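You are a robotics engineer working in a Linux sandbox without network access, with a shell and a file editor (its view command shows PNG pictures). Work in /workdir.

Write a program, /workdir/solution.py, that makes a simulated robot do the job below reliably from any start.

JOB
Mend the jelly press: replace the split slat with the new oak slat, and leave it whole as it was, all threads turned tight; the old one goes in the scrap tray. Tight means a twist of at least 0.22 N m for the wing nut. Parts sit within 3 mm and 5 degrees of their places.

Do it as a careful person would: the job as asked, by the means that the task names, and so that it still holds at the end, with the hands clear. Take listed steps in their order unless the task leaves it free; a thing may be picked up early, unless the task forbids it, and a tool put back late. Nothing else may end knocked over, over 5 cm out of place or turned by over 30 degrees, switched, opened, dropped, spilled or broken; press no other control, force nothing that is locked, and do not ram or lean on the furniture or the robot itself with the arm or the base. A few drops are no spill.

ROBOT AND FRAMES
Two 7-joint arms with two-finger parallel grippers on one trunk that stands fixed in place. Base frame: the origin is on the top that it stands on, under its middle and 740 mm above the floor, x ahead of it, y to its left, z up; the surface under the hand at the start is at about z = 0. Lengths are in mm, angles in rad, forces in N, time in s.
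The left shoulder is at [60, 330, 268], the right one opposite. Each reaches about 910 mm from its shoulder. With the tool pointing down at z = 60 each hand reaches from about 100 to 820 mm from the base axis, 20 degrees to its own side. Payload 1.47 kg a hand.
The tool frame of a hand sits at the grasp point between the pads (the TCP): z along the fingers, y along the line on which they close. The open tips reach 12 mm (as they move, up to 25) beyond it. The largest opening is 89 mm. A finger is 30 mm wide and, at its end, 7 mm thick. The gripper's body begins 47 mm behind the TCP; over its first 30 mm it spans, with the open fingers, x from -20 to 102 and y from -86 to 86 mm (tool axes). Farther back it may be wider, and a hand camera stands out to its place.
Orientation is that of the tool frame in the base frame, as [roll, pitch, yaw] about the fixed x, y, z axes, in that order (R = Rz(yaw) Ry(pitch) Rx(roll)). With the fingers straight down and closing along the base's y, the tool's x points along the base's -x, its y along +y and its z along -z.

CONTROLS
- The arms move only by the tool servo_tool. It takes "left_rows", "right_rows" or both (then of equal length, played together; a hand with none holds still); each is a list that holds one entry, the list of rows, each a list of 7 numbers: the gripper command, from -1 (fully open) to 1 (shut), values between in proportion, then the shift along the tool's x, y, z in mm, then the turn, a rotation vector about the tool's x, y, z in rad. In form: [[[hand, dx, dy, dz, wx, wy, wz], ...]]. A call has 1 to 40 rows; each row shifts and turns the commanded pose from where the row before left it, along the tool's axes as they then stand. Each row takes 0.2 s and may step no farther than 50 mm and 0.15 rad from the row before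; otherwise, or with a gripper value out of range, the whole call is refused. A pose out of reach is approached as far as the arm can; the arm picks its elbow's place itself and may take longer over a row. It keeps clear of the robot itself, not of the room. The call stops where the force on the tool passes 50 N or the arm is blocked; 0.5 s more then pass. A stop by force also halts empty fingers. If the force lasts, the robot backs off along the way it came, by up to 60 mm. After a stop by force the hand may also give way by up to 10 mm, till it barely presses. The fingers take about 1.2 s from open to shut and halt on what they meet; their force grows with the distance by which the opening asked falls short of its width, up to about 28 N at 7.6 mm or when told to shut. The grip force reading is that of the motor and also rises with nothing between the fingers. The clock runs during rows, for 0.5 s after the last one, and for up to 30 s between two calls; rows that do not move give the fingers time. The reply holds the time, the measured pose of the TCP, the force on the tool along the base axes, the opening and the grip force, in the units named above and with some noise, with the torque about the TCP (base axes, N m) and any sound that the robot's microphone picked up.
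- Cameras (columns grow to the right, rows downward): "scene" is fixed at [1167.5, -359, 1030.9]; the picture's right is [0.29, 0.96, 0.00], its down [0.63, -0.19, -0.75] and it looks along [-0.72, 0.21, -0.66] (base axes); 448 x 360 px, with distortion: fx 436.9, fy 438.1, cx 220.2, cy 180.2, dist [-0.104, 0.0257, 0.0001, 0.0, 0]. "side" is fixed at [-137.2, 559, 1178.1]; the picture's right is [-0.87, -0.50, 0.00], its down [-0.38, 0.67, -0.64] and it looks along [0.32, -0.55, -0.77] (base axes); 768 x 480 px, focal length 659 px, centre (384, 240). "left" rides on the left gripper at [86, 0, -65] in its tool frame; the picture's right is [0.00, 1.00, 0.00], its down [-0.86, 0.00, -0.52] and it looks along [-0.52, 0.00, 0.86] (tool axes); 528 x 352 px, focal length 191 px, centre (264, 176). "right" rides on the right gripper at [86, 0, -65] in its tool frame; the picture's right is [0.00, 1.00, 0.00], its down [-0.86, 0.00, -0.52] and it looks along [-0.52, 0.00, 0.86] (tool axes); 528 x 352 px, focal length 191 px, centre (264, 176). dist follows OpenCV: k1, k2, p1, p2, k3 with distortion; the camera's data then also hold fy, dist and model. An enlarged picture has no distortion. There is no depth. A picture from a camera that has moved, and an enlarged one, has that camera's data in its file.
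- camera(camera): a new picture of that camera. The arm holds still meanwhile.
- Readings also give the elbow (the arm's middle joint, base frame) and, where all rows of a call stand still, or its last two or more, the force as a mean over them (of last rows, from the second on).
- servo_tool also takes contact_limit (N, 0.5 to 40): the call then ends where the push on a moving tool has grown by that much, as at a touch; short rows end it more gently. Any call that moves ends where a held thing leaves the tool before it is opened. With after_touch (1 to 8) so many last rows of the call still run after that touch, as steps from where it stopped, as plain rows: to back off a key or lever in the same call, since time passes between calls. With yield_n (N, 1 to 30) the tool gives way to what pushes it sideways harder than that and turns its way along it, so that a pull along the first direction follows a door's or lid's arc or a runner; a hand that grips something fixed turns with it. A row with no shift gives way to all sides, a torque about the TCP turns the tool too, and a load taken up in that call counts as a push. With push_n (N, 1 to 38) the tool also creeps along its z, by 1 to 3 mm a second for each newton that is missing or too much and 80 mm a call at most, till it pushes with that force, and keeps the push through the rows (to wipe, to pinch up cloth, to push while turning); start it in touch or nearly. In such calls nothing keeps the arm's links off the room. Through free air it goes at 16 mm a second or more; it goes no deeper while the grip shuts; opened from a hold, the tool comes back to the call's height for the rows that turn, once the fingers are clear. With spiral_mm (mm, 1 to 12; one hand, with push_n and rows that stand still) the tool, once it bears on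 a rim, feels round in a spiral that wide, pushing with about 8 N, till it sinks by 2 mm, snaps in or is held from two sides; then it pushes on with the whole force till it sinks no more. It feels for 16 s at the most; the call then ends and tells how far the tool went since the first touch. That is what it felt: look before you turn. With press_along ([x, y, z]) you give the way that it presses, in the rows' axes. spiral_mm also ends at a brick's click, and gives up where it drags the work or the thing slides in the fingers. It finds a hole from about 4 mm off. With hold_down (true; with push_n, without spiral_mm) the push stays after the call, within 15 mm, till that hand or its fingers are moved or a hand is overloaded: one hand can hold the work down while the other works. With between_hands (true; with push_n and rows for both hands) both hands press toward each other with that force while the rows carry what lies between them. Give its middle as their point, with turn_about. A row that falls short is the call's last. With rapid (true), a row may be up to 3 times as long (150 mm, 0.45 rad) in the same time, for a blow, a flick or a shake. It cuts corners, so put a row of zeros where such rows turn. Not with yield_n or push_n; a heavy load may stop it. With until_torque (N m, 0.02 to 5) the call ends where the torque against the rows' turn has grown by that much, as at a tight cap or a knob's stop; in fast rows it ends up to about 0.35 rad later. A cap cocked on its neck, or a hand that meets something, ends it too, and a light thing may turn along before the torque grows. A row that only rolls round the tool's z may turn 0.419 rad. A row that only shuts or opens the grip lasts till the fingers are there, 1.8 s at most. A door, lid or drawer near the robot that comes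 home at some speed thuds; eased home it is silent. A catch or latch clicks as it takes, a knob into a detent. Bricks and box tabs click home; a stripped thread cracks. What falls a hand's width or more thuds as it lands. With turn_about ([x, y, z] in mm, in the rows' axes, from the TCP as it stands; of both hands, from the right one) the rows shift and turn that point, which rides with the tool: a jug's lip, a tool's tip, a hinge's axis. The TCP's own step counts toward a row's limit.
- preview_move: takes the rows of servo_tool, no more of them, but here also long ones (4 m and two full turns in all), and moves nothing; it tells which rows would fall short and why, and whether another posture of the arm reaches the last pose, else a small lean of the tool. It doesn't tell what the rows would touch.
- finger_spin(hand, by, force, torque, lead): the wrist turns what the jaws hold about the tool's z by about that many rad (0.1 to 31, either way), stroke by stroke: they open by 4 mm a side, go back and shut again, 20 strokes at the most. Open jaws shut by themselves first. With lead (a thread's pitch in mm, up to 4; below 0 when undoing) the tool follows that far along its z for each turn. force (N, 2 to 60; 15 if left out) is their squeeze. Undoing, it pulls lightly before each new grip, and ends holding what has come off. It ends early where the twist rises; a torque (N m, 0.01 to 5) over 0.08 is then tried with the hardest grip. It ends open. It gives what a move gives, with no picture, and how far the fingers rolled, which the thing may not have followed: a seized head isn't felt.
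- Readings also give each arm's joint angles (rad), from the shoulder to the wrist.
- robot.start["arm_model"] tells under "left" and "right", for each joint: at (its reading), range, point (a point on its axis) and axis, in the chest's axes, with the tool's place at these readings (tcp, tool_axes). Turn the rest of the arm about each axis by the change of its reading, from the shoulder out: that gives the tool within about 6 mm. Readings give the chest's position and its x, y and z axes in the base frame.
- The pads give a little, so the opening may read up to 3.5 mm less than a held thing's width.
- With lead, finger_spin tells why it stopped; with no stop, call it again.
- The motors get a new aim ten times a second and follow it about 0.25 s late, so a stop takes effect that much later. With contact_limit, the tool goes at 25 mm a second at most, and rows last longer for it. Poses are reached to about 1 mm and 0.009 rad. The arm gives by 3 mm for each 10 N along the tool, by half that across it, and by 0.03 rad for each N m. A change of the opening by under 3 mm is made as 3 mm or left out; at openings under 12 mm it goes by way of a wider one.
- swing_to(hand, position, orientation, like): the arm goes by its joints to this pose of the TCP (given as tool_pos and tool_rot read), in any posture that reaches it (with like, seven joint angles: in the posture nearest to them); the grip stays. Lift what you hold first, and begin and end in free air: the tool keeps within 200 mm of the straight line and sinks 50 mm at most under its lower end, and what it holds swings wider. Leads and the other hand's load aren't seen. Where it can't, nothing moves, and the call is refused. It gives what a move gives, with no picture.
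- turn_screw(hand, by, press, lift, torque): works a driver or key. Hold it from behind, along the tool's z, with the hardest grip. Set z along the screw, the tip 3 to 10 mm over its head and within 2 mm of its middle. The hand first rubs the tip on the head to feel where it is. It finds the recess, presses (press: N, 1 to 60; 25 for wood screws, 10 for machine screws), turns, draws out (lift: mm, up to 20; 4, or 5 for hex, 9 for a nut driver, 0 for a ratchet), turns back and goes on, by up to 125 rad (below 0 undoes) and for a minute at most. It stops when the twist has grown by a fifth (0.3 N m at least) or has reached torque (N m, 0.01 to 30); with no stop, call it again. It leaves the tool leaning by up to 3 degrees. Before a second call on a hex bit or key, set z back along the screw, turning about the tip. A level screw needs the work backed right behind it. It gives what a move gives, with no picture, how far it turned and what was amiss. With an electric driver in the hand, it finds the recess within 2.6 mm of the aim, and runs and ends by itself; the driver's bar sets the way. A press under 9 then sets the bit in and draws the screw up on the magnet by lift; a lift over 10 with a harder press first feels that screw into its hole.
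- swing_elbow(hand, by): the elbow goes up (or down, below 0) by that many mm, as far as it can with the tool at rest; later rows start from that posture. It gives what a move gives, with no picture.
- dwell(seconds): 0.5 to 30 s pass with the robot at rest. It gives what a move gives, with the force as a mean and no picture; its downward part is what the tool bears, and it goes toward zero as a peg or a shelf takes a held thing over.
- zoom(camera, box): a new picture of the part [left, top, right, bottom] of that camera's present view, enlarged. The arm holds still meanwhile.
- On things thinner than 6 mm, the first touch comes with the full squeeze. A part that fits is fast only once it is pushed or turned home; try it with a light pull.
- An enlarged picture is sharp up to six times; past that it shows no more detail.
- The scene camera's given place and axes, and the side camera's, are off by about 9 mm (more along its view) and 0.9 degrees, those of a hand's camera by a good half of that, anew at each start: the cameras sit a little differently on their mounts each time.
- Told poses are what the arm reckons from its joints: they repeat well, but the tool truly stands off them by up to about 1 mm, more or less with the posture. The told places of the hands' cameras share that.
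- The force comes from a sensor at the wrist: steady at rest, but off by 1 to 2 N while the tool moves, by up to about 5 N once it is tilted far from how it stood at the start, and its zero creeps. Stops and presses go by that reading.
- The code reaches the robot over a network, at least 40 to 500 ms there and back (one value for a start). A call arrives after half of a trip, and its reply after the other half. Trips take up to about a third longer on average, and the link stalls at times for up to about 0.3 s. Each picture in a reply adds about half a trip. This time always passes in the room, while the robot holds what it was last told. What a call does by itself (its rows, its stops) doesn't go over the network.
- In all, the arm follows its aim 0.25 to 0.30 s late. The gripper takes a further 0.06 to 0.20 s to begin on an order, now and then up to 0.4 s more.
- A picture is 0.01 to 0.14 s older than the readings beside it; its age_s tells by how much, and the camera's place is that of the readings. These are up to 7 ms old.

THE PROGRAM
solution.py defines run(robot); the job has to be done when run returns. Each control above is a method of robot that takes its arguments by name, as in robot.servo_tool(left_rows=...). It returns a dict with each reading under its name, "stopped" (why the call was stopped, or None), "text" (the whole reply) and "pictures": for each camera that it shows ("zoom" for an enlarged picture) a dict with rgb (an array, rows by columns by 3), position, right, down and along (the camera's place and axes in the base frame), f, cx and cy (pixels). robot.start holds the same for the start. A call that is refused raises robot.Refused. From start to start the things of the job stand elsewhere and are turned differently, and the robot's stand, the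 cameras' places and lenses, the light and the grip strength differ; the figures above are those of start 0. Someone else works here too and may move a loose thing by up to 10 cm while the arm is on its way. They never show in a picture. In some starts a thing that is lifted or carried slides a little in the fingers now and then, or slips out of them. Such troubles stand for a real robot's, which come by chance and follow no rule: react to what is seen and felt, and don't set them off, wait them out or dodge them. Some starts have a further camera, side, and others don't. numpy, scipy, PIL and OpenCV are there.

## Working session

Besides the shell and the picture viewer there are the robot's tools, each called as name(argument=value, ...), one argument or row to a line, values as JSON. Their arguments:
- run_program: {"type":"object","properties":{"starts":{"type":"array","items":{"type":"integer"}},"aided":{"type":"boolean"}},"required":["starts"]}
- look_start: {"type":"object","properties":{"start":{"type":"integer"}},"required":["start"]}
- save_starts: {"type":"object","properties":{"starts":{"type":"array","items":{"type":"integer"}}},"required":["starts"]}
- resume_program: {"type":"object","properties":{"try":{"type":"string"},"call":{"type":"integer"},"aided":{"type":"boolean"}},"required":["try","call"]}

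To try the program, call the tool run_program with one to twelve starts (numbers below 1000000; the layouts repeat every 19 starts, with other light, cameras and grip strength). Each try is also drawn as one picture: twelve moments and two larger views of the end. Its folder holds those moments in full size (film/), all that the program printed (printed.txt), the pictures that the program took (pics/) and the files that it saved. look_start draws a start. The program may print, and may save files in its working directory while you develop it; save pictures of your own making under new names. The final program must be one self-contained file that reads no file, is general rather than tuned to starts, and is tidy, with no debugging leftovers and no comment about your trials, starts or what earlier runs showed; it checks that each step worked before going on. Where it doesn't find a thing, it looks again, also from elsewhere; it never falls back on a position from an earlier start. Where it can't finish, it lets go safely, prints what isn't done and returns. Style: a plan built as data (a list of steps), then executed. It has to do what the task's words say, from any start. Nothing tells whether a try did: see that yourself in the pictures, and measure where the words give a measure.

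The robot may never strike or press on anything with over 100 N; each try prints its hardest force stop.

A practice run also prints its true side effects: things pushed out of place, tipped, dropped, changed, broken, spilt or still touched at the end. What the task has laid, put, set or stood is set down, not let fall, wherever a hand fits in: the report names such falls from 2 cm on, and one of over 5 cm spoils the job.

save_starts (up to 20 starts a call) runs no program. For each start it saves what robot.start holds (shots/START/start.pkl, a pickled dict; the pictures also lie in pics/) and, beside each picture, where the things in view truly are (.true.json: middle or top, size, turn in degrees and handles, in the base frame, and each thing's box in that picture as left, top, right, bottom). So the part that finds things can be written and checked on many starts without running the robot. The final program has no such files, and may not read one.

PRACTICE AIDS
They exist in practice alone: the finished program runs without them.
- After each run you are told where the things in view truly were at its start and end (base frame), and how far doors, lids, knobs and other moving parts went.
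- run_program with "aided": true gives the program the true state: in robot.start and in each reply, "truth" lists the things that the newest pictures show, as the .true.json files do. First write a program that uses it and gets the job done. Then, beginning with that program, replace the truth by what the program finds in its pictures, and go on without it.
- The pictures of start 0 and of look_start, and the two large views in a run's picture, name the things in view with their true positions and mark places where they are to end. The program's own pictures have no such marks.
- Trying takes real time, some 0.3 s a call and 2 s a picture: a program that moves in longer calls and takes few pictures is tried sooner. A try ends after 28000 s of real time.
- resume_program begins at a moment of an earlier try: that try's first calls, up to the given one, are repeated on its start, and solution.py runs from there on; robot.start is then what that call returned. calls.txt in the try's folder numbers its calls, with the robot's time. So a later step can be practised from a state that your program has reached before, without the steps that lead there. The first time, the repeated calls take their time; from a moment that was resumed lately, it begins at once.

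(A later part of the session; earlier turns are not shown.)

```bash
cd /workdir && ls && wc -l src/*.py && cat src/a_head.py src/b_shape.py src/c_parts.py
```

```text
build.sh
dev
lay.py
log.txt
pics
resume.sh
runs
shots
solution.py
src
start0
   72 src/a_head.py
  117 src/b_shape.py
  110 src/c_parts.py
  210 src/d_vision.py
  154 src/e_arm.py
  127 src/f_scene.py
  555 src/g_job.py
 1345 total
"""Mend the jelly press: take it apart, swap the split slat for the new one, build it up again.

The right arm does the work. Parts are found by fitting their edges to pictures from the hand
camera, whose mount is first calibrated on the press. Lengths are in mm, angles in rad.
"""
import copy
from collections import namedtuple

import cv2
import numpy as np
from scipy.spatial import cKDTree
from scipy.spatial.transform import Rotation

deg = np.radians
UP = np.array([0.0, 0.0, 1.0])


class Trouble(Exception):
    """A step did not go as planned."""


# ---------------------------------------------------------------- poses (4 x 4 matrices)

def shift(x=0.0, y=0.0, z=0.0):
    pose = np.eye(4)
    pose[:3, 3] = x, y, z
    return pose


def turn(x=0.0, y=0.0, z=0.0):
    pose = np.eye(4)
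    pose[:3, :3] = Rotation.from_rotvec([x, y, z]).as_matrix()
    return pose


def standing(x, y, z, yaw=0.0):
    return shift(x, y, z) @ turn(z=yaw)


def inverse(pose):
    return np.linalg.inv(pose)


def moved(pose, points):
    return np.asarray(points, float) @ pose[:3, :3].T + pose[:3, 3]


def rotvec(pose):
    return Rotation.from_matrix(pose[:3, :3]).as_rotvec()


def yaw_of(pose):
    return np.arctan2(pose[1, 0], pose[0, 0])


def tilt_of(pose):
    return np.arccos(np.clip(pose[2, 2], -1, 1))


def wrap(angle, period=2 * np.pi):
    return (angle + period / 2) % period - period / 2


def unit(vectors):
    return vectors / np.maximum(np.linalg.norm(vectors, axis=-1, keepdims=True), 1e-12)


def span(first, second):
    """Level distance between two poses."""
    return np.linalg.norm(first[:2, 3] - second[:2, 3])


# ---------------------------------------------------------------- shapes
# A solid is a closed stack of rings of points, shaped (rings, points, 3).

def lathe(*profile, sides=36, x=0.0):
    """The solid swept by a closed (radius, height) profile about an upright axis."""
    angle = (np.arange(sides) + 0.5) * 2 * np.pi / sides
    return np.array([np.c_[x + r * np.cos(angle), r * np.sin(angle), np.full(sides, z)]
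                     for r, z in profile])


def rod(radius, low, high, sides=24, x=0.0):
    return lathe((0, low), (radius, low), (radius, high), (0, high), sides=sides, x=x)


def loft(*layers):
    """The solid through (outline, height) layers, from the bottom up."""
    rings = [np.c_[outline, np.full(len(outline), z)] for outline, z in layers]
    caps = [np.tile(ring.mean(0), (len(ring), 1)) for ring in (rings[0], rings[-1])]
    return np.array([caps[0], *rings, caps[1]])


def oblong(half_x, half_y, x=0.0, y=0.0):
    return np.array([[1, -1], [1, 1], [-1, 1], [-1, -1]]) * [half_x, half_y] + [x, y]


def block(half_x, half_y, low, high, x=0.0, y=0.0):
    outline = oblong(half_x, half_y, x, y)
    return loft((outline, low), (outline, high))


def rounded(half_x, half_y, radius, z):
    """One ring: an oblong with round corners."""
    ring = [[cx + radius * np.cos(a), cy + radius * np.sin(a), z]
            for k, (cx, cy) in enumerate(oblong(half_x - radius, half_y - radius))
            for a in (k - 1 + np.linspace(0, 1, 5)) * np.pi / 2]
    return np.array(ring)


class Shape:
    """A thing's triangles, and points along those of its edges that can show in a picture.

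    The plain solids hide what lies behind them, but their own edges are not looked for.
    """

    def __init__(self, solids, plain=(), spacing=3.0):
        triangles, edges = [], [np.empty((0, 12))]
        for index, rings in enumerate([*solids, *plain]):
            beside, above = np.roll(rings, -1, 1), np.roll(rings, -1, 0)
            across = np.roll(beside, -1, 0)
            normal = unit(np.cross(across - rings, above - beside))
            triangles += [np.stack(corners, 2).reshape(-1, 3, 3)
                          for corners in ((rings, beside, across), (rings, across, above))]
            if index < len(solids):
                edges += [np.concatenate([rings, end, normal, np.roll(normal, 1, axis)], 2).reshape(-1, 12)
                          for end, axis in ((beside, 0), (above, 1))]
        triangles = np.concatenate(triangles)
        area = np.cross(triangles[:, 1] - triangles[:, 0], triangles[:, 2] - triangles[:, 0])
        self.triangles = triangles[np.linalg.norm(area, axis=1) > 1e-6]
        start, end, left, right = np.split(np.concatenate(edges), 4, axis=1)
        length = np.linalg.norm(end - start, axis=1)
        bend = np.sum(left * right, 1)
        real = (length > 0.3) & (bend < 0.9995) & (np.linalg.norm(left, axis=1) * np.linalg.norm(right, axis=1) > 0.5)
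        count = np.where(real, np.maximum(1, np.round(length / spacing)), 0).astype(int)
        edge = np.repeat(np.arange(len(count)), count)
        share = (np.arange(len(edge)) - (np.cumsum(count) - count)[edge] + 0.5) / count[edge]
        self.points = start[edge] + (end - start)[edge] * share[:, None]
        self.along = unit(end - start)[edge]
        self.left, self.right, self.sharp = left[edge], right[edge], bend[edge] < 0.87

    @classmethod
    def joined(cls, members):
        """One rigid shape made of (shape, pose) members."""
        whole = cls.__new__(cls)
        for name in ("triangles", "points"):
            setattr(whole, name, np.concatenate([moved(pose, getattr(s, name)) for s, pose in members]))
        for name in ("along", "left", "right"):
            setattr(whole, name, np.concatenate([getattr(s, name) @ pose[:3, :3].T for s, pose in members]))
        whole.sharp = np.concatenate([shape.sharp for shape, _ in members])
        return whole

    def around(self, point, radius):
        """The same shape, with only those edge points that lie near the point."""
        part, near = copy.copy(self), np.linalg.norm(self.points - point, axis=1) < radius
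        for name in ("points", "along", "left", "right", "sharp"):
            setattr(part, name, getattr(self, name)[near])
        return part

    def facing(self, eye):
        """Which edge points lie on an outline or a crease, seen from eye (in the shape's frame)."""
        sight = unit(eye - self.points)
        left, right = np.sum(self.left * sight, 1), np.sum(self.right * sight, 1)
        end_on = np.abs(np.sum(self.along * sight, 1)) > 0.97
        return ((left * right < 0) | (self.sharp & (left > 0) & (right > 0))) & ~end_on

    def skin(self, count=300):
        """Points spread evenly over the surface."""
        a, b, c = self.triangles.transpose(1, 0, 2)
        area = np.cumsum(np.linalg.norm(np.cross(b - a, c - a), axis=1))
        pick = np.searchsorted(area, (np.arange(count) + 0.5) * area[-1] / count)
        weights = np.random.default_rng(0).dirichlet(np.ones(3), count)
        return np.einsum("nk,nki->ni", weights, self.triangles[pick])


def in_sight(points, eye, things):
    """Which of the points none of the (shape, pose) things hides from eye."""
    rays = points - eye
    rays = (rays * (1 - 0.8 / np.linalg.norm(rays, axis=1, keepdims=True))).T.astype(np.float32)
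    clear = np.ones(len(points), bool)
    for shape, pose in things:
        corners = moved(pose, shape.triangles) - eye
        corners = corners[np.linalg.det(corners) < -1.0]
        for first in range(0, len(corners), 200):
            weights = np.linalg.inv(corners[first:first + 200]).transpose(2, 0, 1).astype(np.float32) @ rays[:, clear]
            clear[clear] = ~((weights.min(0) > -1e-5) & (weights.sum(0) > 1)).any(0)
    return clear


# ---------------------------------------------------------------- the parts
# Each part's origin is the middle of its underside; its x runs along its length.

BOARD_HALF = np.array([325.0, 125.0])
BOARD_TOP = 12.0
TRAY_FLOOR = 4.0
POST_X = 87.0
THREAD_PITCH = 1.25
THREAD_LENGTH = 8.0
DOWN = np.diag([-1.0, 1.0, -1.0, 1.0])


def decagon(*profile):
    """Like lathe, with ten flat sides at the profile's radii."""
    corners = [(radius / np.cos(np.pi / 10), z) for radius, z in profile]
    return moved(turn(z=np.pi / 10), lathe(*corners, sides=10))


def base_shape():
    half = np.array([[105, -28.5], [105, 28.5], [58.5, 72], [-58.5, 72]])
    plate = np.vstack([half, -half])
    solids = [loft((plate, 0), (plate, 16)),
              lathe((66, 16), (69, 16), (69, 28), (66, 28)),
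              decagon((50.5, 16), (55.4, 16), (55.4, 36), (50.5, 36)),
              decagon((0, 16), (41.6, 16), (41.6, 36), (0, 36))]
    for x in (-POST_X, POST_X):
        solids += [rod(6.9, 16, 167, 16, x), lathe((0, 167), (4, 167), (4, 192), (3.1, 193), (0, 193), x=x)]
    return Shape(solids, [rod(11, 16, 28, 8, x) for x in (-POST_X, POST_X)])


def yoke_shape():
    handle = moved(shift(z=109) @ turn(x=np.pi / 2), rod(3.9, -40, 40, 16))
    boss = lathe((0, 66), (14, 66), (12, 77), (0, 77), sides=24)
    holes = [rod(4.6, 65.9, 66.05, 16, x) for x in (-POST_X, POST_X)]
    return Shape([block(100, 14, 54, 66), boss, rod(9, 100, 116), handle, rod(33, 0, 10, 32), *holes], [rod(6, 10, 100, 8)])


def nut_shape():
    outline = np.array([[6.4, 2.5], [18.8, 8.6], [18.8, 19.5], [17.2, 22], [10.9, 22], [6, 11.4]])
    wing = moved(turn(x=np.pi / 2), loft((outline, -2.4), (outline, 2.4)))
    hub = lathe((4.3, 0), (9, 0), (8.05, 12.2), (4.3, 12.2), sides=24)
    return Shape([hub, wing, moved(turn(z=np.pi), wing)], spacing=1.5)


def tray_shape():
    rings = [(0.2, 0.2, 0.1, 0), (57.5, 47.5, 9, 0), (59, 49, 9.5, 24.5), (57.5, 47.5, 8, 24.5),
             (56, 46, 8, TRAY_FLOOR), (0.2, 0.2, 0.1, TRAY_FLOOR)]
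    return Shape([np.array([rounded(*ring) for ring in rings])], spacing=4)


def hand_shape(opening):
    """The gripper with its camera and wrist, in the tool's frame."""
    tip, pad = np.sqrt(55 ** 2 - (opening / 2 - 9) ** 2) - 30, opening / 2
    solids = [block(29, 56, -120, -45, x=8), block(18, 30, -117, -76, x=-35), rod(52, -260, -115, 12),
              block(14, 14, -92, -69, x=92)]
    for side in (-1, 1):
        solids += [block(15.5, 4, tip - 48, tip + 0.5, y=side * (pad + 3.6)),
                   block(9, 8, tip - 56, tip - 9, y=side * (pad + 8)),
                   loft((oblong(15, 26, y=side * 36), -46), (oblong(15, 12, y=side * (pad + 16)), tip - 33))]
    return Shape([], solids)


def is_red(rgb):
    red, green, blue = rgb.T
    return (red > 1.5 * green) & (red - green > 3 * (green - blue))


def is_blue(rgb):
    return rgb.T[2] > 1.2 * rgb.T[0]


def is_brass(rgb):
    red, green, blue = rgb.T
    return (blue < 0.5 * green) & (red < 2.2 * green)


def is_oak(rgb):
    red, green, blue = rgb.T
    return (red > 1.3 * blue) & (green > 1.08 * blue) & (red < 2.2 * green)


def is_grey(rgb):
    return rgb.T[0] < 1.6 * rgb.T[2] + 5


# The tool's pose in the part's frame, the opening to come in with and the width to expect.
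Grip = namedtuple("Grip", "pose opening width play hover depth slack")
# looks: how many ways it can be turned about z and look the same (0 for any).
Kind = namedtuple("Kind", "shape colour looks grip", defaults=[None])

SLAT_SHAPE = Shape([loft((oblong(11, 4), 0), (oblong(11, 4), 76), (oblong(9.2, 2.2), 80))], spacing=2)
BOARD = Kind(Shape([block(*BOARD_HALF, 0, BOARD_TOP)], spacing=8), is_oak, 2)
BASE = Kind(base_shape(), is_red, 2)
TRAY = Kind(tray_shape(), is_blue, 2)
HOLDER = Kind(Shape([block(22, 15.8, 0, 16)], spacing=2), is_oak, 2)
SLAT = Kind(SLAT_SHAPE, is_oak, 2, Grip(shift(z=87) @ DOWN, 20, 8, (0.5, 0.5, 5, 0.003, 0.003, 0.01), 90, 20, 0.45))
SPLIT_SLAT = SLAT._replace(colour=is_grey)
NUT = Kind(nut_shape(), is_brass, 2, Grip(shift(z=28) @ DOWN, 46, 16.7, (0.05, 0.05, 5, 0.01, 0.01, 0.3), 30, 6, 1.0))
YOKE = Kind(yoke_shape(), is_red, 2, Grip(shift(z=126) @ turn(z=np.pi / 2) @ DOWN, 46, 18, (3, 3, 5, 0.03, 0.03, 0.3), 42, 26, 1.2))
HOOP = Kind(Shape([lathe((54, 0), (57, 0), (57, 17), (40, 17), (40, 12), (51, 12))], spacing=4),
            is_red, 0, Grip(shift(0, -47.2, 30) @ DOWN, 38, 19, (3, 3, 5, 0.05, 0.05, 1e-6), 32, 12, 1.5))
COLLAR = Kind(Shape([lathe((36, 0), (39, 0), (39, 7), (45, 7), (45, 10), (52, 35), (49, 35), (42, 10), (36, 10))], spacing=4),
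              is_grey, 0, Grip(shift(0, -48.5, 38.5) @ turn(x=deg(11)) @ DOWN, 26, 5.3, (3, 3, 5, 0.05, 0.05, 1e-6), 28, 7, 1.2))

# Where the parts sit, in the base's frame.
SLAT_SEATS = [turn(z=k * np.pi / 5) @ shift(0, -46, 16) for k in range(10)]
HOOP_SEAT, COLLAR_SEAT, YOKE_SEAT = shift(z=84), shift(z=94), shift(z=113)
NUT_SEATS = [shift(x, 0, 179) for x in (-POST_X, POST_X)]
```

```bash
cd /workdir && cat src/d_vision.py src/e_arm.py
```

```text
# ---------------------------------------------------------------- vision

class Picture:
    """A picture, its camera's pose as told, and the things known to stand in its way."""

    def __init__(self, data, mount, blockers=()):
        self.rgb = np.asarray(data["rgb"], np.float32)
        self.told = shift(*data["position"])
        self.told[:3, :3] = Rotation.from_matrix(np.c_[data["right"], data["down"], data["along"]]).as_matrix()
        self.camera = self.told @ mount
        self.focal, self.centre = data["f"], np.array([data["cx"], data["cy"]]) - 0.5
        self.size = np.array(self.rgb.shape[1::-1])
        self.blockers = list(blockers)
        smooth = cv2.GaussianBlur(self.rgb, (0, 0), 0.8)
        self.slopes = [cv2.Sobel(smooth, -1, 1 - axis, axis, scale=1 / 8) for axis in (0, 1)]
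        self.faint = max(1.2, 2.0 * float(np.median(np.linalg.norm(self.slopes[0], axis=2))))
        self._edge_maps = {}

    @property
    def eye(self):
        return self.camera[:3, 3]

    def project(self, points):
        local = (points - self.eye) @ self.camera[:3, :3]
        return self.centre + self.focal * local[..., :2] / np.maximum(local[..., 2:], 1.0)

    def shows(self, pixels, margin=3):
        return ((pixels >= margin) & (pixels <= self.size - 1 - margin)).all(-1)

    def scale_at(self, point):
        """Pixels for each mm across the line of sight."""
        return self.focal / max((point - self.eye) @ self.camera[:3, 2], 20.0)

    @staticmethod
    def read(image, pixels):
        return cv2.remap(image, pixels.astype(np.float32), None, cv2.INTER_LINEAR, borderMode=cv2.BORDER_REPLICATE)

    def outline(self, shape, pose, others=(), most=2000):
        """Indices of the shape's edge points that this picture should show, thinned out to most."""
        points = moved(pose, shape.points)
        index = np.flatnonzero(shape.facing(moved(inverse(pose), self.eye)) & self.shows(self.project(points)))
        index = index[np.linspace(0, len(index) - 1, min(len(index), most)).astype(int)]
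        return index[in_sight(points[index], self.eye, [*self.blockers, *others, (shape, pose)])]

    def colours(self, shape, pose, others=()):
        """The colours of the shape's visible surface."""
        points = moved(pose, shape.skin())
        points = points[self.shows(self.project(points))]
        points = points[in_sight(points, self.eye, [*self.blockers, *others, (shape, pose)])]
        columns, rows = np.round(self.project(points)).astype(int).T
        return self.rgb[rows, columns]

    def trace(self, shape, pose, index):
        """Those edge points in space and in the picture, and the edges' normals in the picture."""
        points = moved(pose, shape.points[index])
        pixels = self.project(points)
        along = unit(self.project(moved(pose, shape.points[index] + 0.1 * shape.along[index])) - pixels)
        return points, pixels, along[:, ::-1] * [-1, 1]

    def edges_near(self, pixels, normals, reach):
        """Offset along each normal to the likeliest edge within reach, and its weight (0 for none)."""
        steps = np.arange(-np.ceil(reach) - 1, np.ceil(reach) + 1.1, 0.5)
        places = pixels[:, None] + normals[:, None] * steps[:, None]
        dx, dy = (self.read(slope, places) for slope in self.slopes)
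        nx, ny = normals[:, 0, None, None], normals[:, 1, None, None]
        across = np.linalg.norm(dx * nx + dy * ny, axis=2)
        lengthwise = np.linalg.norm(dy * nx - dx * ny, axis=2)
        before, here, after = across[:, :-2], across[:, 1:-1], across[:, 2:]
        peak = (here >= before) & (here > after) & (here > self.faint) & (here > 2 * lengthwise[:, 1:-1])
        offset = steps[1:-1] + 0.25 * (after - before) / np.maximum(2 * here - before - after, 1e-6)
        weight = np.where(peak & (np.abs(offset) <= reach), here / (here + 3 * self.faint), 0)
        best = np.argmax(weight * np.exp(-2 * (np.clip(offset / reach, -1, 1)) ** 2), 1)
        rows = np.arange(len(pixels))
        return np.where(weight[rows, best] > 0, offset[rows, best], 0), weight[rows, best]

    def edge_map(self, slack):
        """For eight directions, how much more edge runs that way within slack pixels than other ways."""
        slack = int(round(slack))
        if slack not in self._edge_maps:
            dx, dy = self.slopes
            xx, yy, xy = (np.sum(a * b, 2) for a, b in ((dx, dx), (dy, dy), (dx, dy)))
            power, direction = xx + yy, np.arctan2(2 * xy, xx - yy)
            strength = power / (power + (2.5 * self.faint) ** 2)
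            disc = cv2.getStructuringElement(cv2.MORPH_ELLIPSE, (2 * slack + 1,) * 2)
            maps = np.array([cv2.GaussianBlur(
                cv2.dilate(strength * np.maximum(np.cos(direction - k * np.pi / 4), 0) ** 2, disc),
                (0, 0), 0.4 + 0.4 * slack) for k in range(8)], np.float32)
            self._edge_maps[slack] = maps - 0.8 * maps.mean(0)
        return self._edge_maps[slack]


Fit = namedtuple("Fit", "pose share count")
# A play tells how far a thing may be off: along x, y, z and about them.
ON_LEVEL = (20, 20, 1e-3, 1e-5, 1e-5, 0.3)
NEARLY_LEVEL = (20, 20, 0.7, 0.003, 0.003, 0.3)
FREE = (20, 20, 20, 0.3, 0.3, 0.3)
MOUNT_PLAY = (5, 5, 5, 0.01, 0.01, 0.01)


def edge_equations(picture, shape, pose, index, reach):
    """Edge offsets in mm, their weights, and their slopes by the thing's pose and by the camera's."""
    points, pixels, normals = picture.trace(shape, pose, index)
    scale = picture.scale_at(points.mean(0))
    reach = max(reach * scale, 1.5)
    offset, weight = picture.edges_near(pixels, normals, reach)
    local = moved(inverse(picture.camera), points)
    slope = np.c_[normals, -np.sum(normals * local[:, :2], 1) / local[:, 2]] * picture.focal / local[:, 2:] / scale
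    in_space = slope @ picture.camera[:3, :3].T
    by_pose = np.c_[in_space, np.cross(points - pose[:3, 3], in_space)]
    by_camera = -np.c_[slope, np.cross(local, slope)]
    noise = max(0.2, 0.5 / scale) * np.sqrt(max(1, len(index) / 100))
    return offset / scale, weight / (1 + (3 * offset / reach) ** 2) / noise ** 2, by_pose, by_camera


def adjust(pictures, things, plays, reaches, others=(), calibrate=False):
    """Move the (shape, pose) things, each within its play, till their edges lie on the pictures' edges.

    With calibrate the camera's mount is adjusted as well. Returns the poses and the mount.
    """
    poses = [pose for _, pose in things]
    mount = inverse(pictures[0].told) @ pictures[0].camera
    stiffness = 1 / np.concatenate([*plays, MOUNT_PLAY if calibrate else [1e-9] * 6]) ** 2
    total = np.zeros(len(stiffness))
    for stage, reach in enumerate(reaches):
        if stage % 2 == 0:
            placed = [(shape, pose) for (shape, _), pose in zip(things, poses)]
            seen = [(picture, k, picture.outline(*placed[k], [*placed[:k], *placed[k + 1:], *others]))
                    for picture in pictures for k in range(len(things))]
        for _ in range(3):
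            normal, gradient = np.diag(stiffness), -stiffness * total
            for picture, k, index in seen:
                if len(index):
                    offset, weight, *slopes = edge_equations(picture, things[k][0], poses[k], index, reach)
                    slopes, columns = np.hstack(slopes), np.r_[6 * k:6 * k + 6, -6:0]
                    normal[np.ix_(columns, columns)] += (slopes.T * weight) @ slopes
                    gradient[columns] += slopes.T @ (weight * offset)
            step = np.linalg.solve(normal, gradient)
            total += step
            for k, change in enumerate(step[:-6].reshape(-1, 6)):
                origin = poses[k][:3, 3]
                poses[k] = shift(*(origin + change[:3])) @ turn(*change[3:]) @ shift(*-origin) @ poses[k]
            if calibrate:
                mount = mount @ shift(*step[-6:-3]) @ turn(*step[-3:])
                for picture in pictures:
                    picture.camera = picture.told @ mount
    return poses, mount


def judge(pictures, shape, pose, others=()):
    """The share of the shape's visible edge points that lie on an edge in the pictures."""
    hits = count = 0
    for picture in pictures:
        index = picture.outline(shape, pose, others)
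        if len(index):
            points, pixels, normals = picture.trace(shape, pose, index)
            reach = max(0.4 * picture.scale_at(points.mean(0)), 1.0)
            hits += np.count_nonzero(picture.edges_near(pixels, normals, reach)[1])
            count += len(index)
    return Fit(pose, hits / (count + 10), count)


def refine(pictures, shape, pose, play, others=(), reaches=(2.5, 1.5, 0.8, 0.5)):
    return judge(pictures, shape, adjust(pictures, [(shape, pose)], [play], reaches, others)[0][0], others)


def scan(pictures, shape, poses, offsets, step):
    """(score, pose) for each of the poses at the best of the offsets, judged by edges within half a step."""
    found = []
    for pose in poses:
        score, count = np.zeros(len(offsets)), 0
        for picture in pictures:
            index = picture.outline(shape, pose, most=250)
            if len(index):
                points, _, normals = picture.trace(shape, pose, index)
                way = np.round(np.arctan2(normals[:, 1], normals[:, 0]) * 8 / np.pi).astype(int) % 8
                pixels = np.round(picture.project(points + offsets[:, None])).astype(int)
                inside = picture.shows(pixels, 0)
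                pixels[~inside] = 0
                edges = picture.edge_map(0.4 * step * picture.scale_at(pose[:3, 3]))
                score += np.sum(edges[way, pixels[..., 1], pixels[..., 0]] * inside, 1)
                count += len(index)
        found.append((score.max() / (count + 20), shift(*offsets[np.argmax(score)]) @ pose))
    return found


def best_fit(pictures, shape, found, play, step, others=(), colour=None, tries=6):
    """Refine the likeliest of the (score, pose) finds and return the best fit that has the right colour."""
    fits = [Fit(np.eye(4), 0.0, 0)]
    for _, pose in sorted(found, key=lambda find: -find[0])[:tries]:
        fit = refine(pictures, shape, pose, play, others, (step, 0.6 * step, 1.5, 1.0, 0.6, 0.5))
        colours = np.concatenate([picture.colours(shape, fit.pose, others) for picture in pictures])
        if colour is None or np.count_nonzero(colour(colours)) > 0.3 * len(colours):
            fits.append(fit)
    return max(fits, key=lambda fit: fit.share)


def grid(half, step):
    """Level offsets that cover an oblong with these half sides."""
    lines = [np.arange(-np.ceil(side / step - 0.5), np.ceil(side / step - 0.5) + 1) * step
             for side in np.broadcast_to(half, 2)]
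    return np.array([(x, y, 0.0) for x in lines[0] for y in lines[1]])


def turns(shape, step, sweep):
    """Turns about the vertical over the sweep, so close that no point of the shape moves much over a step."""
    radius = np.linalg.norm(shape.points[:, :2], axis=1).max()
    count = 2 * int(sweep * radius / (2.6 * step)) + 1
    return [turn(z=sweep * (k - count // 2) / count) for k in range(count)]


# ---------------------------------------------------------------- the arm

SHOULDERS = {"left": np.array([60.0, 330.0]), "right": np.array([60.0, -330.0])}
FULL_OPENING = 89.0
WRIST_LIMIT = 2.9


class Dropped(Trouble):
    """The held thing has left the fingers."""


def pointing(position, yaw, pitch=0.0):
    """A tool pose with the fingers down; at yaw 0 the camera is on the robot's side."""
    return standing(*position, yaw) @ turn(y=-pitch) @ DOWN


def split_yaw(tool):
    """A tool's orientation as a yaw and the lean that is left."""
    upright = tool @ DOWN
    yaw = np.arctan2(upright[1, 0] - upright[0, 1], upright[0, 0] + upright[1, 1])
    return yaw, rotvec(turn(z=-yaw) @ upright)


class Hand:
    """One arm: its commanded pose (aim), its readings and its moves."""

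    def __init__(self, robot, side):
        self.robot, self.side = robot, side
        self.reply = robot.start
        self.aim = self.pose
        self.opening = FULL_OPENING
        self.least_width = None

    def reading(self, name):
        return np.array(self.reply[f"{self.side}_{name}"], float)

    @property
    def pose(self):
        pose = shift(*self.reading("tool_pos"))
        pose[:3, :3] = Rotation.from_euler("xyz", self.reading("tool_rot")).as_matrix()
        return pose

    @property
    def width(self):
        return float(self.reading("grip_width"))

    @property
    def wrist(self):
        return self.reading("joint angles")[6]

    def bearing(self, tool):
        x, y = tool[:2, 3] - SHOULDERS[self.side]
        return np.arctan2(y, x)

    def distance(self, tool):
        return np.linalg.norm(tool[:2, 3] - SHOULDERS[self.side])

    def wrist_angle(self, tool):
        """About where the last joint stands when the tool, pointing down, has this pose."""
        return wrap(self.bearing(tool) - split_yaw(tool)[0] - np.pi)

    def reaches(self, tool, nearest=150, farthest=690):
        return nearest < self.distance(tool) < farthest and abs(self.wrist_angle(tool)) < WRIST_LIMIT

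    def can_follow(self, goals):
        """Whether the arm could go from where it is through these poses."""
        poses = [pose for a, b in zip([self.aim, *goals], goals) for pose in self.line(a, b, 150, 0.45)]
        return "short" not in self.robot.preview_move(**{f"{self.side}_rows": [self.rows(self.aim, poses)]})["text"]

    def line(self, start, goal, step=42.0, swing=0.14):
        """Poses along the straight way, but round the shoulder, turning the way that the wrist allows."""
        (yaw, lean), (last_yaw, last_lean) = split_yaw(start), split_yaw(goal)
        wrist, spin = self.wrist_angle(start), wrap(last_yaw - yaw)
        if start is self.aim:
            wrist = self.wrist + wrap(wrist - self.wrist)
        wrist += self.bearing(goal) - self.bearing(start) - spin
        if abs(wrist) > np.pi and abs(spin) > 0.02:
            spin += 2 * np.pi * np.sign(wrist)
        way, bend = goal[:3, 3] - start[:3, 3], last_lean - lean
        if np.linalg.norm(way) + 1000 * np.linalg.norm(np.r_[lean, last_lean]) < 1e-6:
            swing = 0.4
        count = int(np.ceil(max(np.linalg.norm(way) / step, (abs(spin) + np.linalg.norm(bend)) / swing, 1)))
        poses = []
        for t in np.arange(1, count + 1) / count:
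            pose = standing(*(start[:3, 3] + way * t), yaw + spin * t) @ turn(*(lean + bend * t)) @ DOWN
            shortfall = min(self.distance(start), self.distance(goal), 260) - self.distance(pose)
            poses.append(shift(*max(shortfall, 0) * unit(pose[:2, 3] - SHOULDERS[self.side])) @ pose)
        return poses

    def rows(self, start, poses):
        steps = [inverse(a) @ b for a, b in zip([start, *poses], poses)]
        return [[1 - 2 * self.opening / FULL_OPENING, *step[:3, 3].tolist(), *rotvec(step).tolist()] for step in steps]

    def play(self, poses, **options):
        """Send the tool through the poses. Tells whether it was stopped on the way."""
        for first in range(0, len(poses), 40):
            part = poses[first:first + 40]
            self.reply = self.robot.servo_tool(**{f"{self.side}_rows": [self.rows(self.aim, part)]}, **options)
            miss = inverse(part[-1]) @ self.pose
            stopped = bool(self.reply["stopped"]) or np.linalg.norm(np.r_[miss[:3, 3] / 8, rotvec(miss) / 0.06]) > 1
            self.aim = self.pose if stopped else part[-1]
            if self.least_width and self.width < self.least_width:
                self.least_width = None
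                raise Dropped("it slipped out of the fingers")
            if stopped:
                return True
        return False

    def follow(self, poses):
        """A move through free air."""
        if self.play(poses):
            raise Trouble("the arm was held up on its way")

    def move(self, goal, step=42.0):
        self.follow(self.line(self.aim, goal, step))

    def settle(self, goal, within=0.8):
        """Move to goal, and correct where the tool stays farther off than that."""
        self.move(goal)
        for _ in range(3):
            if np.linalg.norm((goal - self.pose)[:3, 3]) < within:
                break
            self.trim(0.6)
            self.move(goal)

    def trim(self, share):
        """Take a share of the tool's present error into account in the moves that follow."""
        error = inverse(self.aim) @ self.pose
        self.aim = self.aim @ shift(*(share * error[:3, 3])) @ turn(*(share * rotvec(error)))

    def feel(self, goal, limit, step=4.0):
        """Move toward goal till the push grows by limit. Tells whether it touched something."""
        return self.play(self.line(self.aim, goal, step), contact_limit=limit)

    def rolled(self, angle, rise=0.0, swing=0.4):
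        """Poses that turn the tool about its own axis, anticlockwise from above, rising as they turn."""
        count = int(abs(angle) / swing) + 1
        return [self.aim @ shift(z=-rise * t) @ turn(z=-angle * t) for t in np.arange(1, count + 1) / count]

    def roll(self, angle, rise=0.0, swing=0.4, **options):
        return self.play(self.rolled(angle, rise, swing), **options)

    def grip(self, opening):
        self.least_width = None
        if opening != self.opening:
            self.opening = opening
            self.play([self.aim])

    @property
    def twist(self):
        """The torque about the vertical."""
        return self.reading("ft_torque")[2]
```

```bash
cd /workdir && cat src/f_scene.py
```

```text
# ---------------------------------------------------------------- what is where

class Thing:
    """A thing of the job. It stands free or rides on a carrier: the press base or the hand."""

    def __init__(self, name, kind):
        self.name, self.kind = name, kind
        self.carrier = self.local = None
        self.grasp = kind.grip and kind.grip.pose

    @property
    def pose(self):
        return self.local if self.carrier is None else self.carrier.pose @ self.local

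    @property
    def points(self):
        return moved(self.pose, self.kind.shape.points)

    def put(self, pose, carrier=None):
        self.carrier = carrier
        self.local = pose if carrier is None else inverse(carrier.pose) @ pose

    def update(self, pose):
        """Take over a measured pose, turned as nearly as before as the thing's looks allow."""
        if self.local is not None:
            pose = min((pose @ way for way in self.likenesses()), key=lambda p: np.linalg.norm(rotvec(inverse(self.pose) @ p)))
        self.put(pose, self.carrier)

    def likenesses(self):
        """The turns about its own z that leave it looking the same."""
        count = self.kind.looks or 24
        return [turn(z=wrap(2 * np.pi * k / count)) for k in range(count)]


class Scene:
    def __init__(self):
        self.board, self.base = Thing("board", BOARD), Thing("press", BASE)
        self.tray, self.holder = Thing("scrap tray", TRAY), Thing("slat holder", HOLDER)
        self.yoke, self.collar, self.hoop = Thing("yoke", YOKE), Thing("collar", COLLAR), Thing("hoop", HOOP)
        self.nuts = [Thing("first wing nut", NUT), Thing("second wing nut", NUT)]
        self.slats = [Thing("slat", SLAT) for _ in SLAT_SEATS]
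        self.new_slat, self.split_slat = Thing("new slat", SLAT), Thing("split slat", SPLIT_SLAT)
        self.seats = dict(zip([self.yoke, self.collar, self.hoop, *self.nuts, *self.slats],
                              [YOKE_SEAT, COLLAR_SEAT, HOOP_SEAT, *NUT_SEATS, *SLAT_SEATS]))
        for thing, seat in self.seats.items():
            thing.carrier, thing.local = self.base, seat
        self.things = [self.base, self.tray, self.holder, self.new_slat, self.split_slat, *self.seats]

    def body(self, thing):
        """The thing's shape together with all that rides on it."""
        riders = [(rider.kind.shape, rider.local) for rider in self.things if rider.carrier is thing]
        return Shape.joined([(thing.kind.shape, np.eye(4)), *riders])

    def apart_from(self, *things):
        """(shape, pose) of all other things whose place is known."""
        return [(other.kind.shape, other.pose) for other in self.things
                if other not in things and other.carrier not in things and other.local is not None
                and (other.carrier is not self.base or self.base.local is not None)]

    def beyond_board(self, points):
        """How far the points lie outside the board's edge; below 0 on the board."""
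        return (np.abs(moved(inverse(self.board.pose), points)[..., :2]) - BOARD_HALF).max(-1)

    def ground(self, points):
        return np.where(self.beyond_board(points) < 0, BOARD_TOP, 0.0)


class Relief:
    """The height of whatever stands on the table, widened by a margin."""

    CELL, CORNER, CELLS = 2.0, np.array([-150.0, -850.0]), (500, 800)

    def __init__(self, scene, solids, margin):
        heights = np.zeros(self.CELLS, np.float32)
        robot = [(Shape([], [rod(85, 0, 330, 12)]), shift(*place)) for place in (*SHOULDERS.values(), (0, 0))]
        triangles = np.concatenate([moved(pose, shape.triangles)
                                    for shape, pose in [(BOARD.shape, scene.board.pose), *robot, *solids]])
        triangles = triangles[np.cross(triangles[:, 1] - triangles[:, 0], triangles[:, 2] - triangles[:, 0])[:, 2] > 0]
        tops = triangles[..., 2].max(1)
        corners = np.round((triangles[..., :2] - self.CORNER) / self.CELL)[..., ::-1].astype(np.int32)
        for k in np.argsort(tops):
            cv2.fillConvexPoly(heights, corners[k], float(tops[k]))
        # The instruction stand and the furniture rise behind the board.
        behind = self.CORNER[0] + self.CELL * np.arange(self.CELLS[0]) - scene.board.points[:, 0].max() - 15
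        heights = np.maximum(heights, np.clip(1.8 * behind, 0, 260).astype(np.float32)[:, None])
        width = 2 * int(margin / self.CELL) + 1
        self.heights = cv2.dilate(heights, cv2.getStructuringElement(cv2.MORPH_ELLIPSE, (width, width)))

    def under(self, points):
        cells = np.clip(np.round((points[..., :2] - self.CORNER) / self.CELL), 0, np.array(self.CELLS) - 1).astype(int)
        return self.heights[cells[..., 0], cells[..., 1]]

    def admits(self, points, ground):
        """Whether all the points are over bare ground or well above what stands there."""
        return np.all(self.under(points) <= np.maximum(points[:, 2] - 10, ground + 1))

    def headroom(self, points):
        """The least height of the points above what stands under them."""
        return (points[..., 2] - self.under(points)).min(-1)


class Eyes:
    """The hand's camera."""

    def __init__(self, robot, hand):
        self.robot, self.hand = robot, hand
        self.mount = np.eye(4)
        self.view = Picture(robot.start["pictures"][hand.side], self.mount)
        self.bracket = inverse(hand.pose) @ self.view.told

    def picture(self, points=None, margin=10.0):
        """The whole view, or the part of it that shows the points, enlarged."""
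        if points is None:
            data = self.robot.camera(camera=self.hand.side)["pictures"][self.hand.side]
        else:
            view = self.view
            view.camera = self.hand.pose @ self.bracket @ self.mount
            pixels = np.clip(view.project(points), 0, view.size)
            low, high = pixels.min(0), pixels.max(0)
            share = (high - low + 2 * margin * view.scale_at(points.mean(0))) / view.size
            half = view.size / 2 * np.clip(share.max(), 1 / 6, 0.99)
            centre = np.clip((low + high) / 2, half, view.size - half)
            box = [int(round(side)) for side in (*(centre - half), *(centre + half))]
            data = self.robot.zoom(camera=self.hand.side, box=box)["pictures"]["zoom"]
        return Picture(data, self.mount, [(hand_shape(self.hand.width), self.hand.pose)])
```

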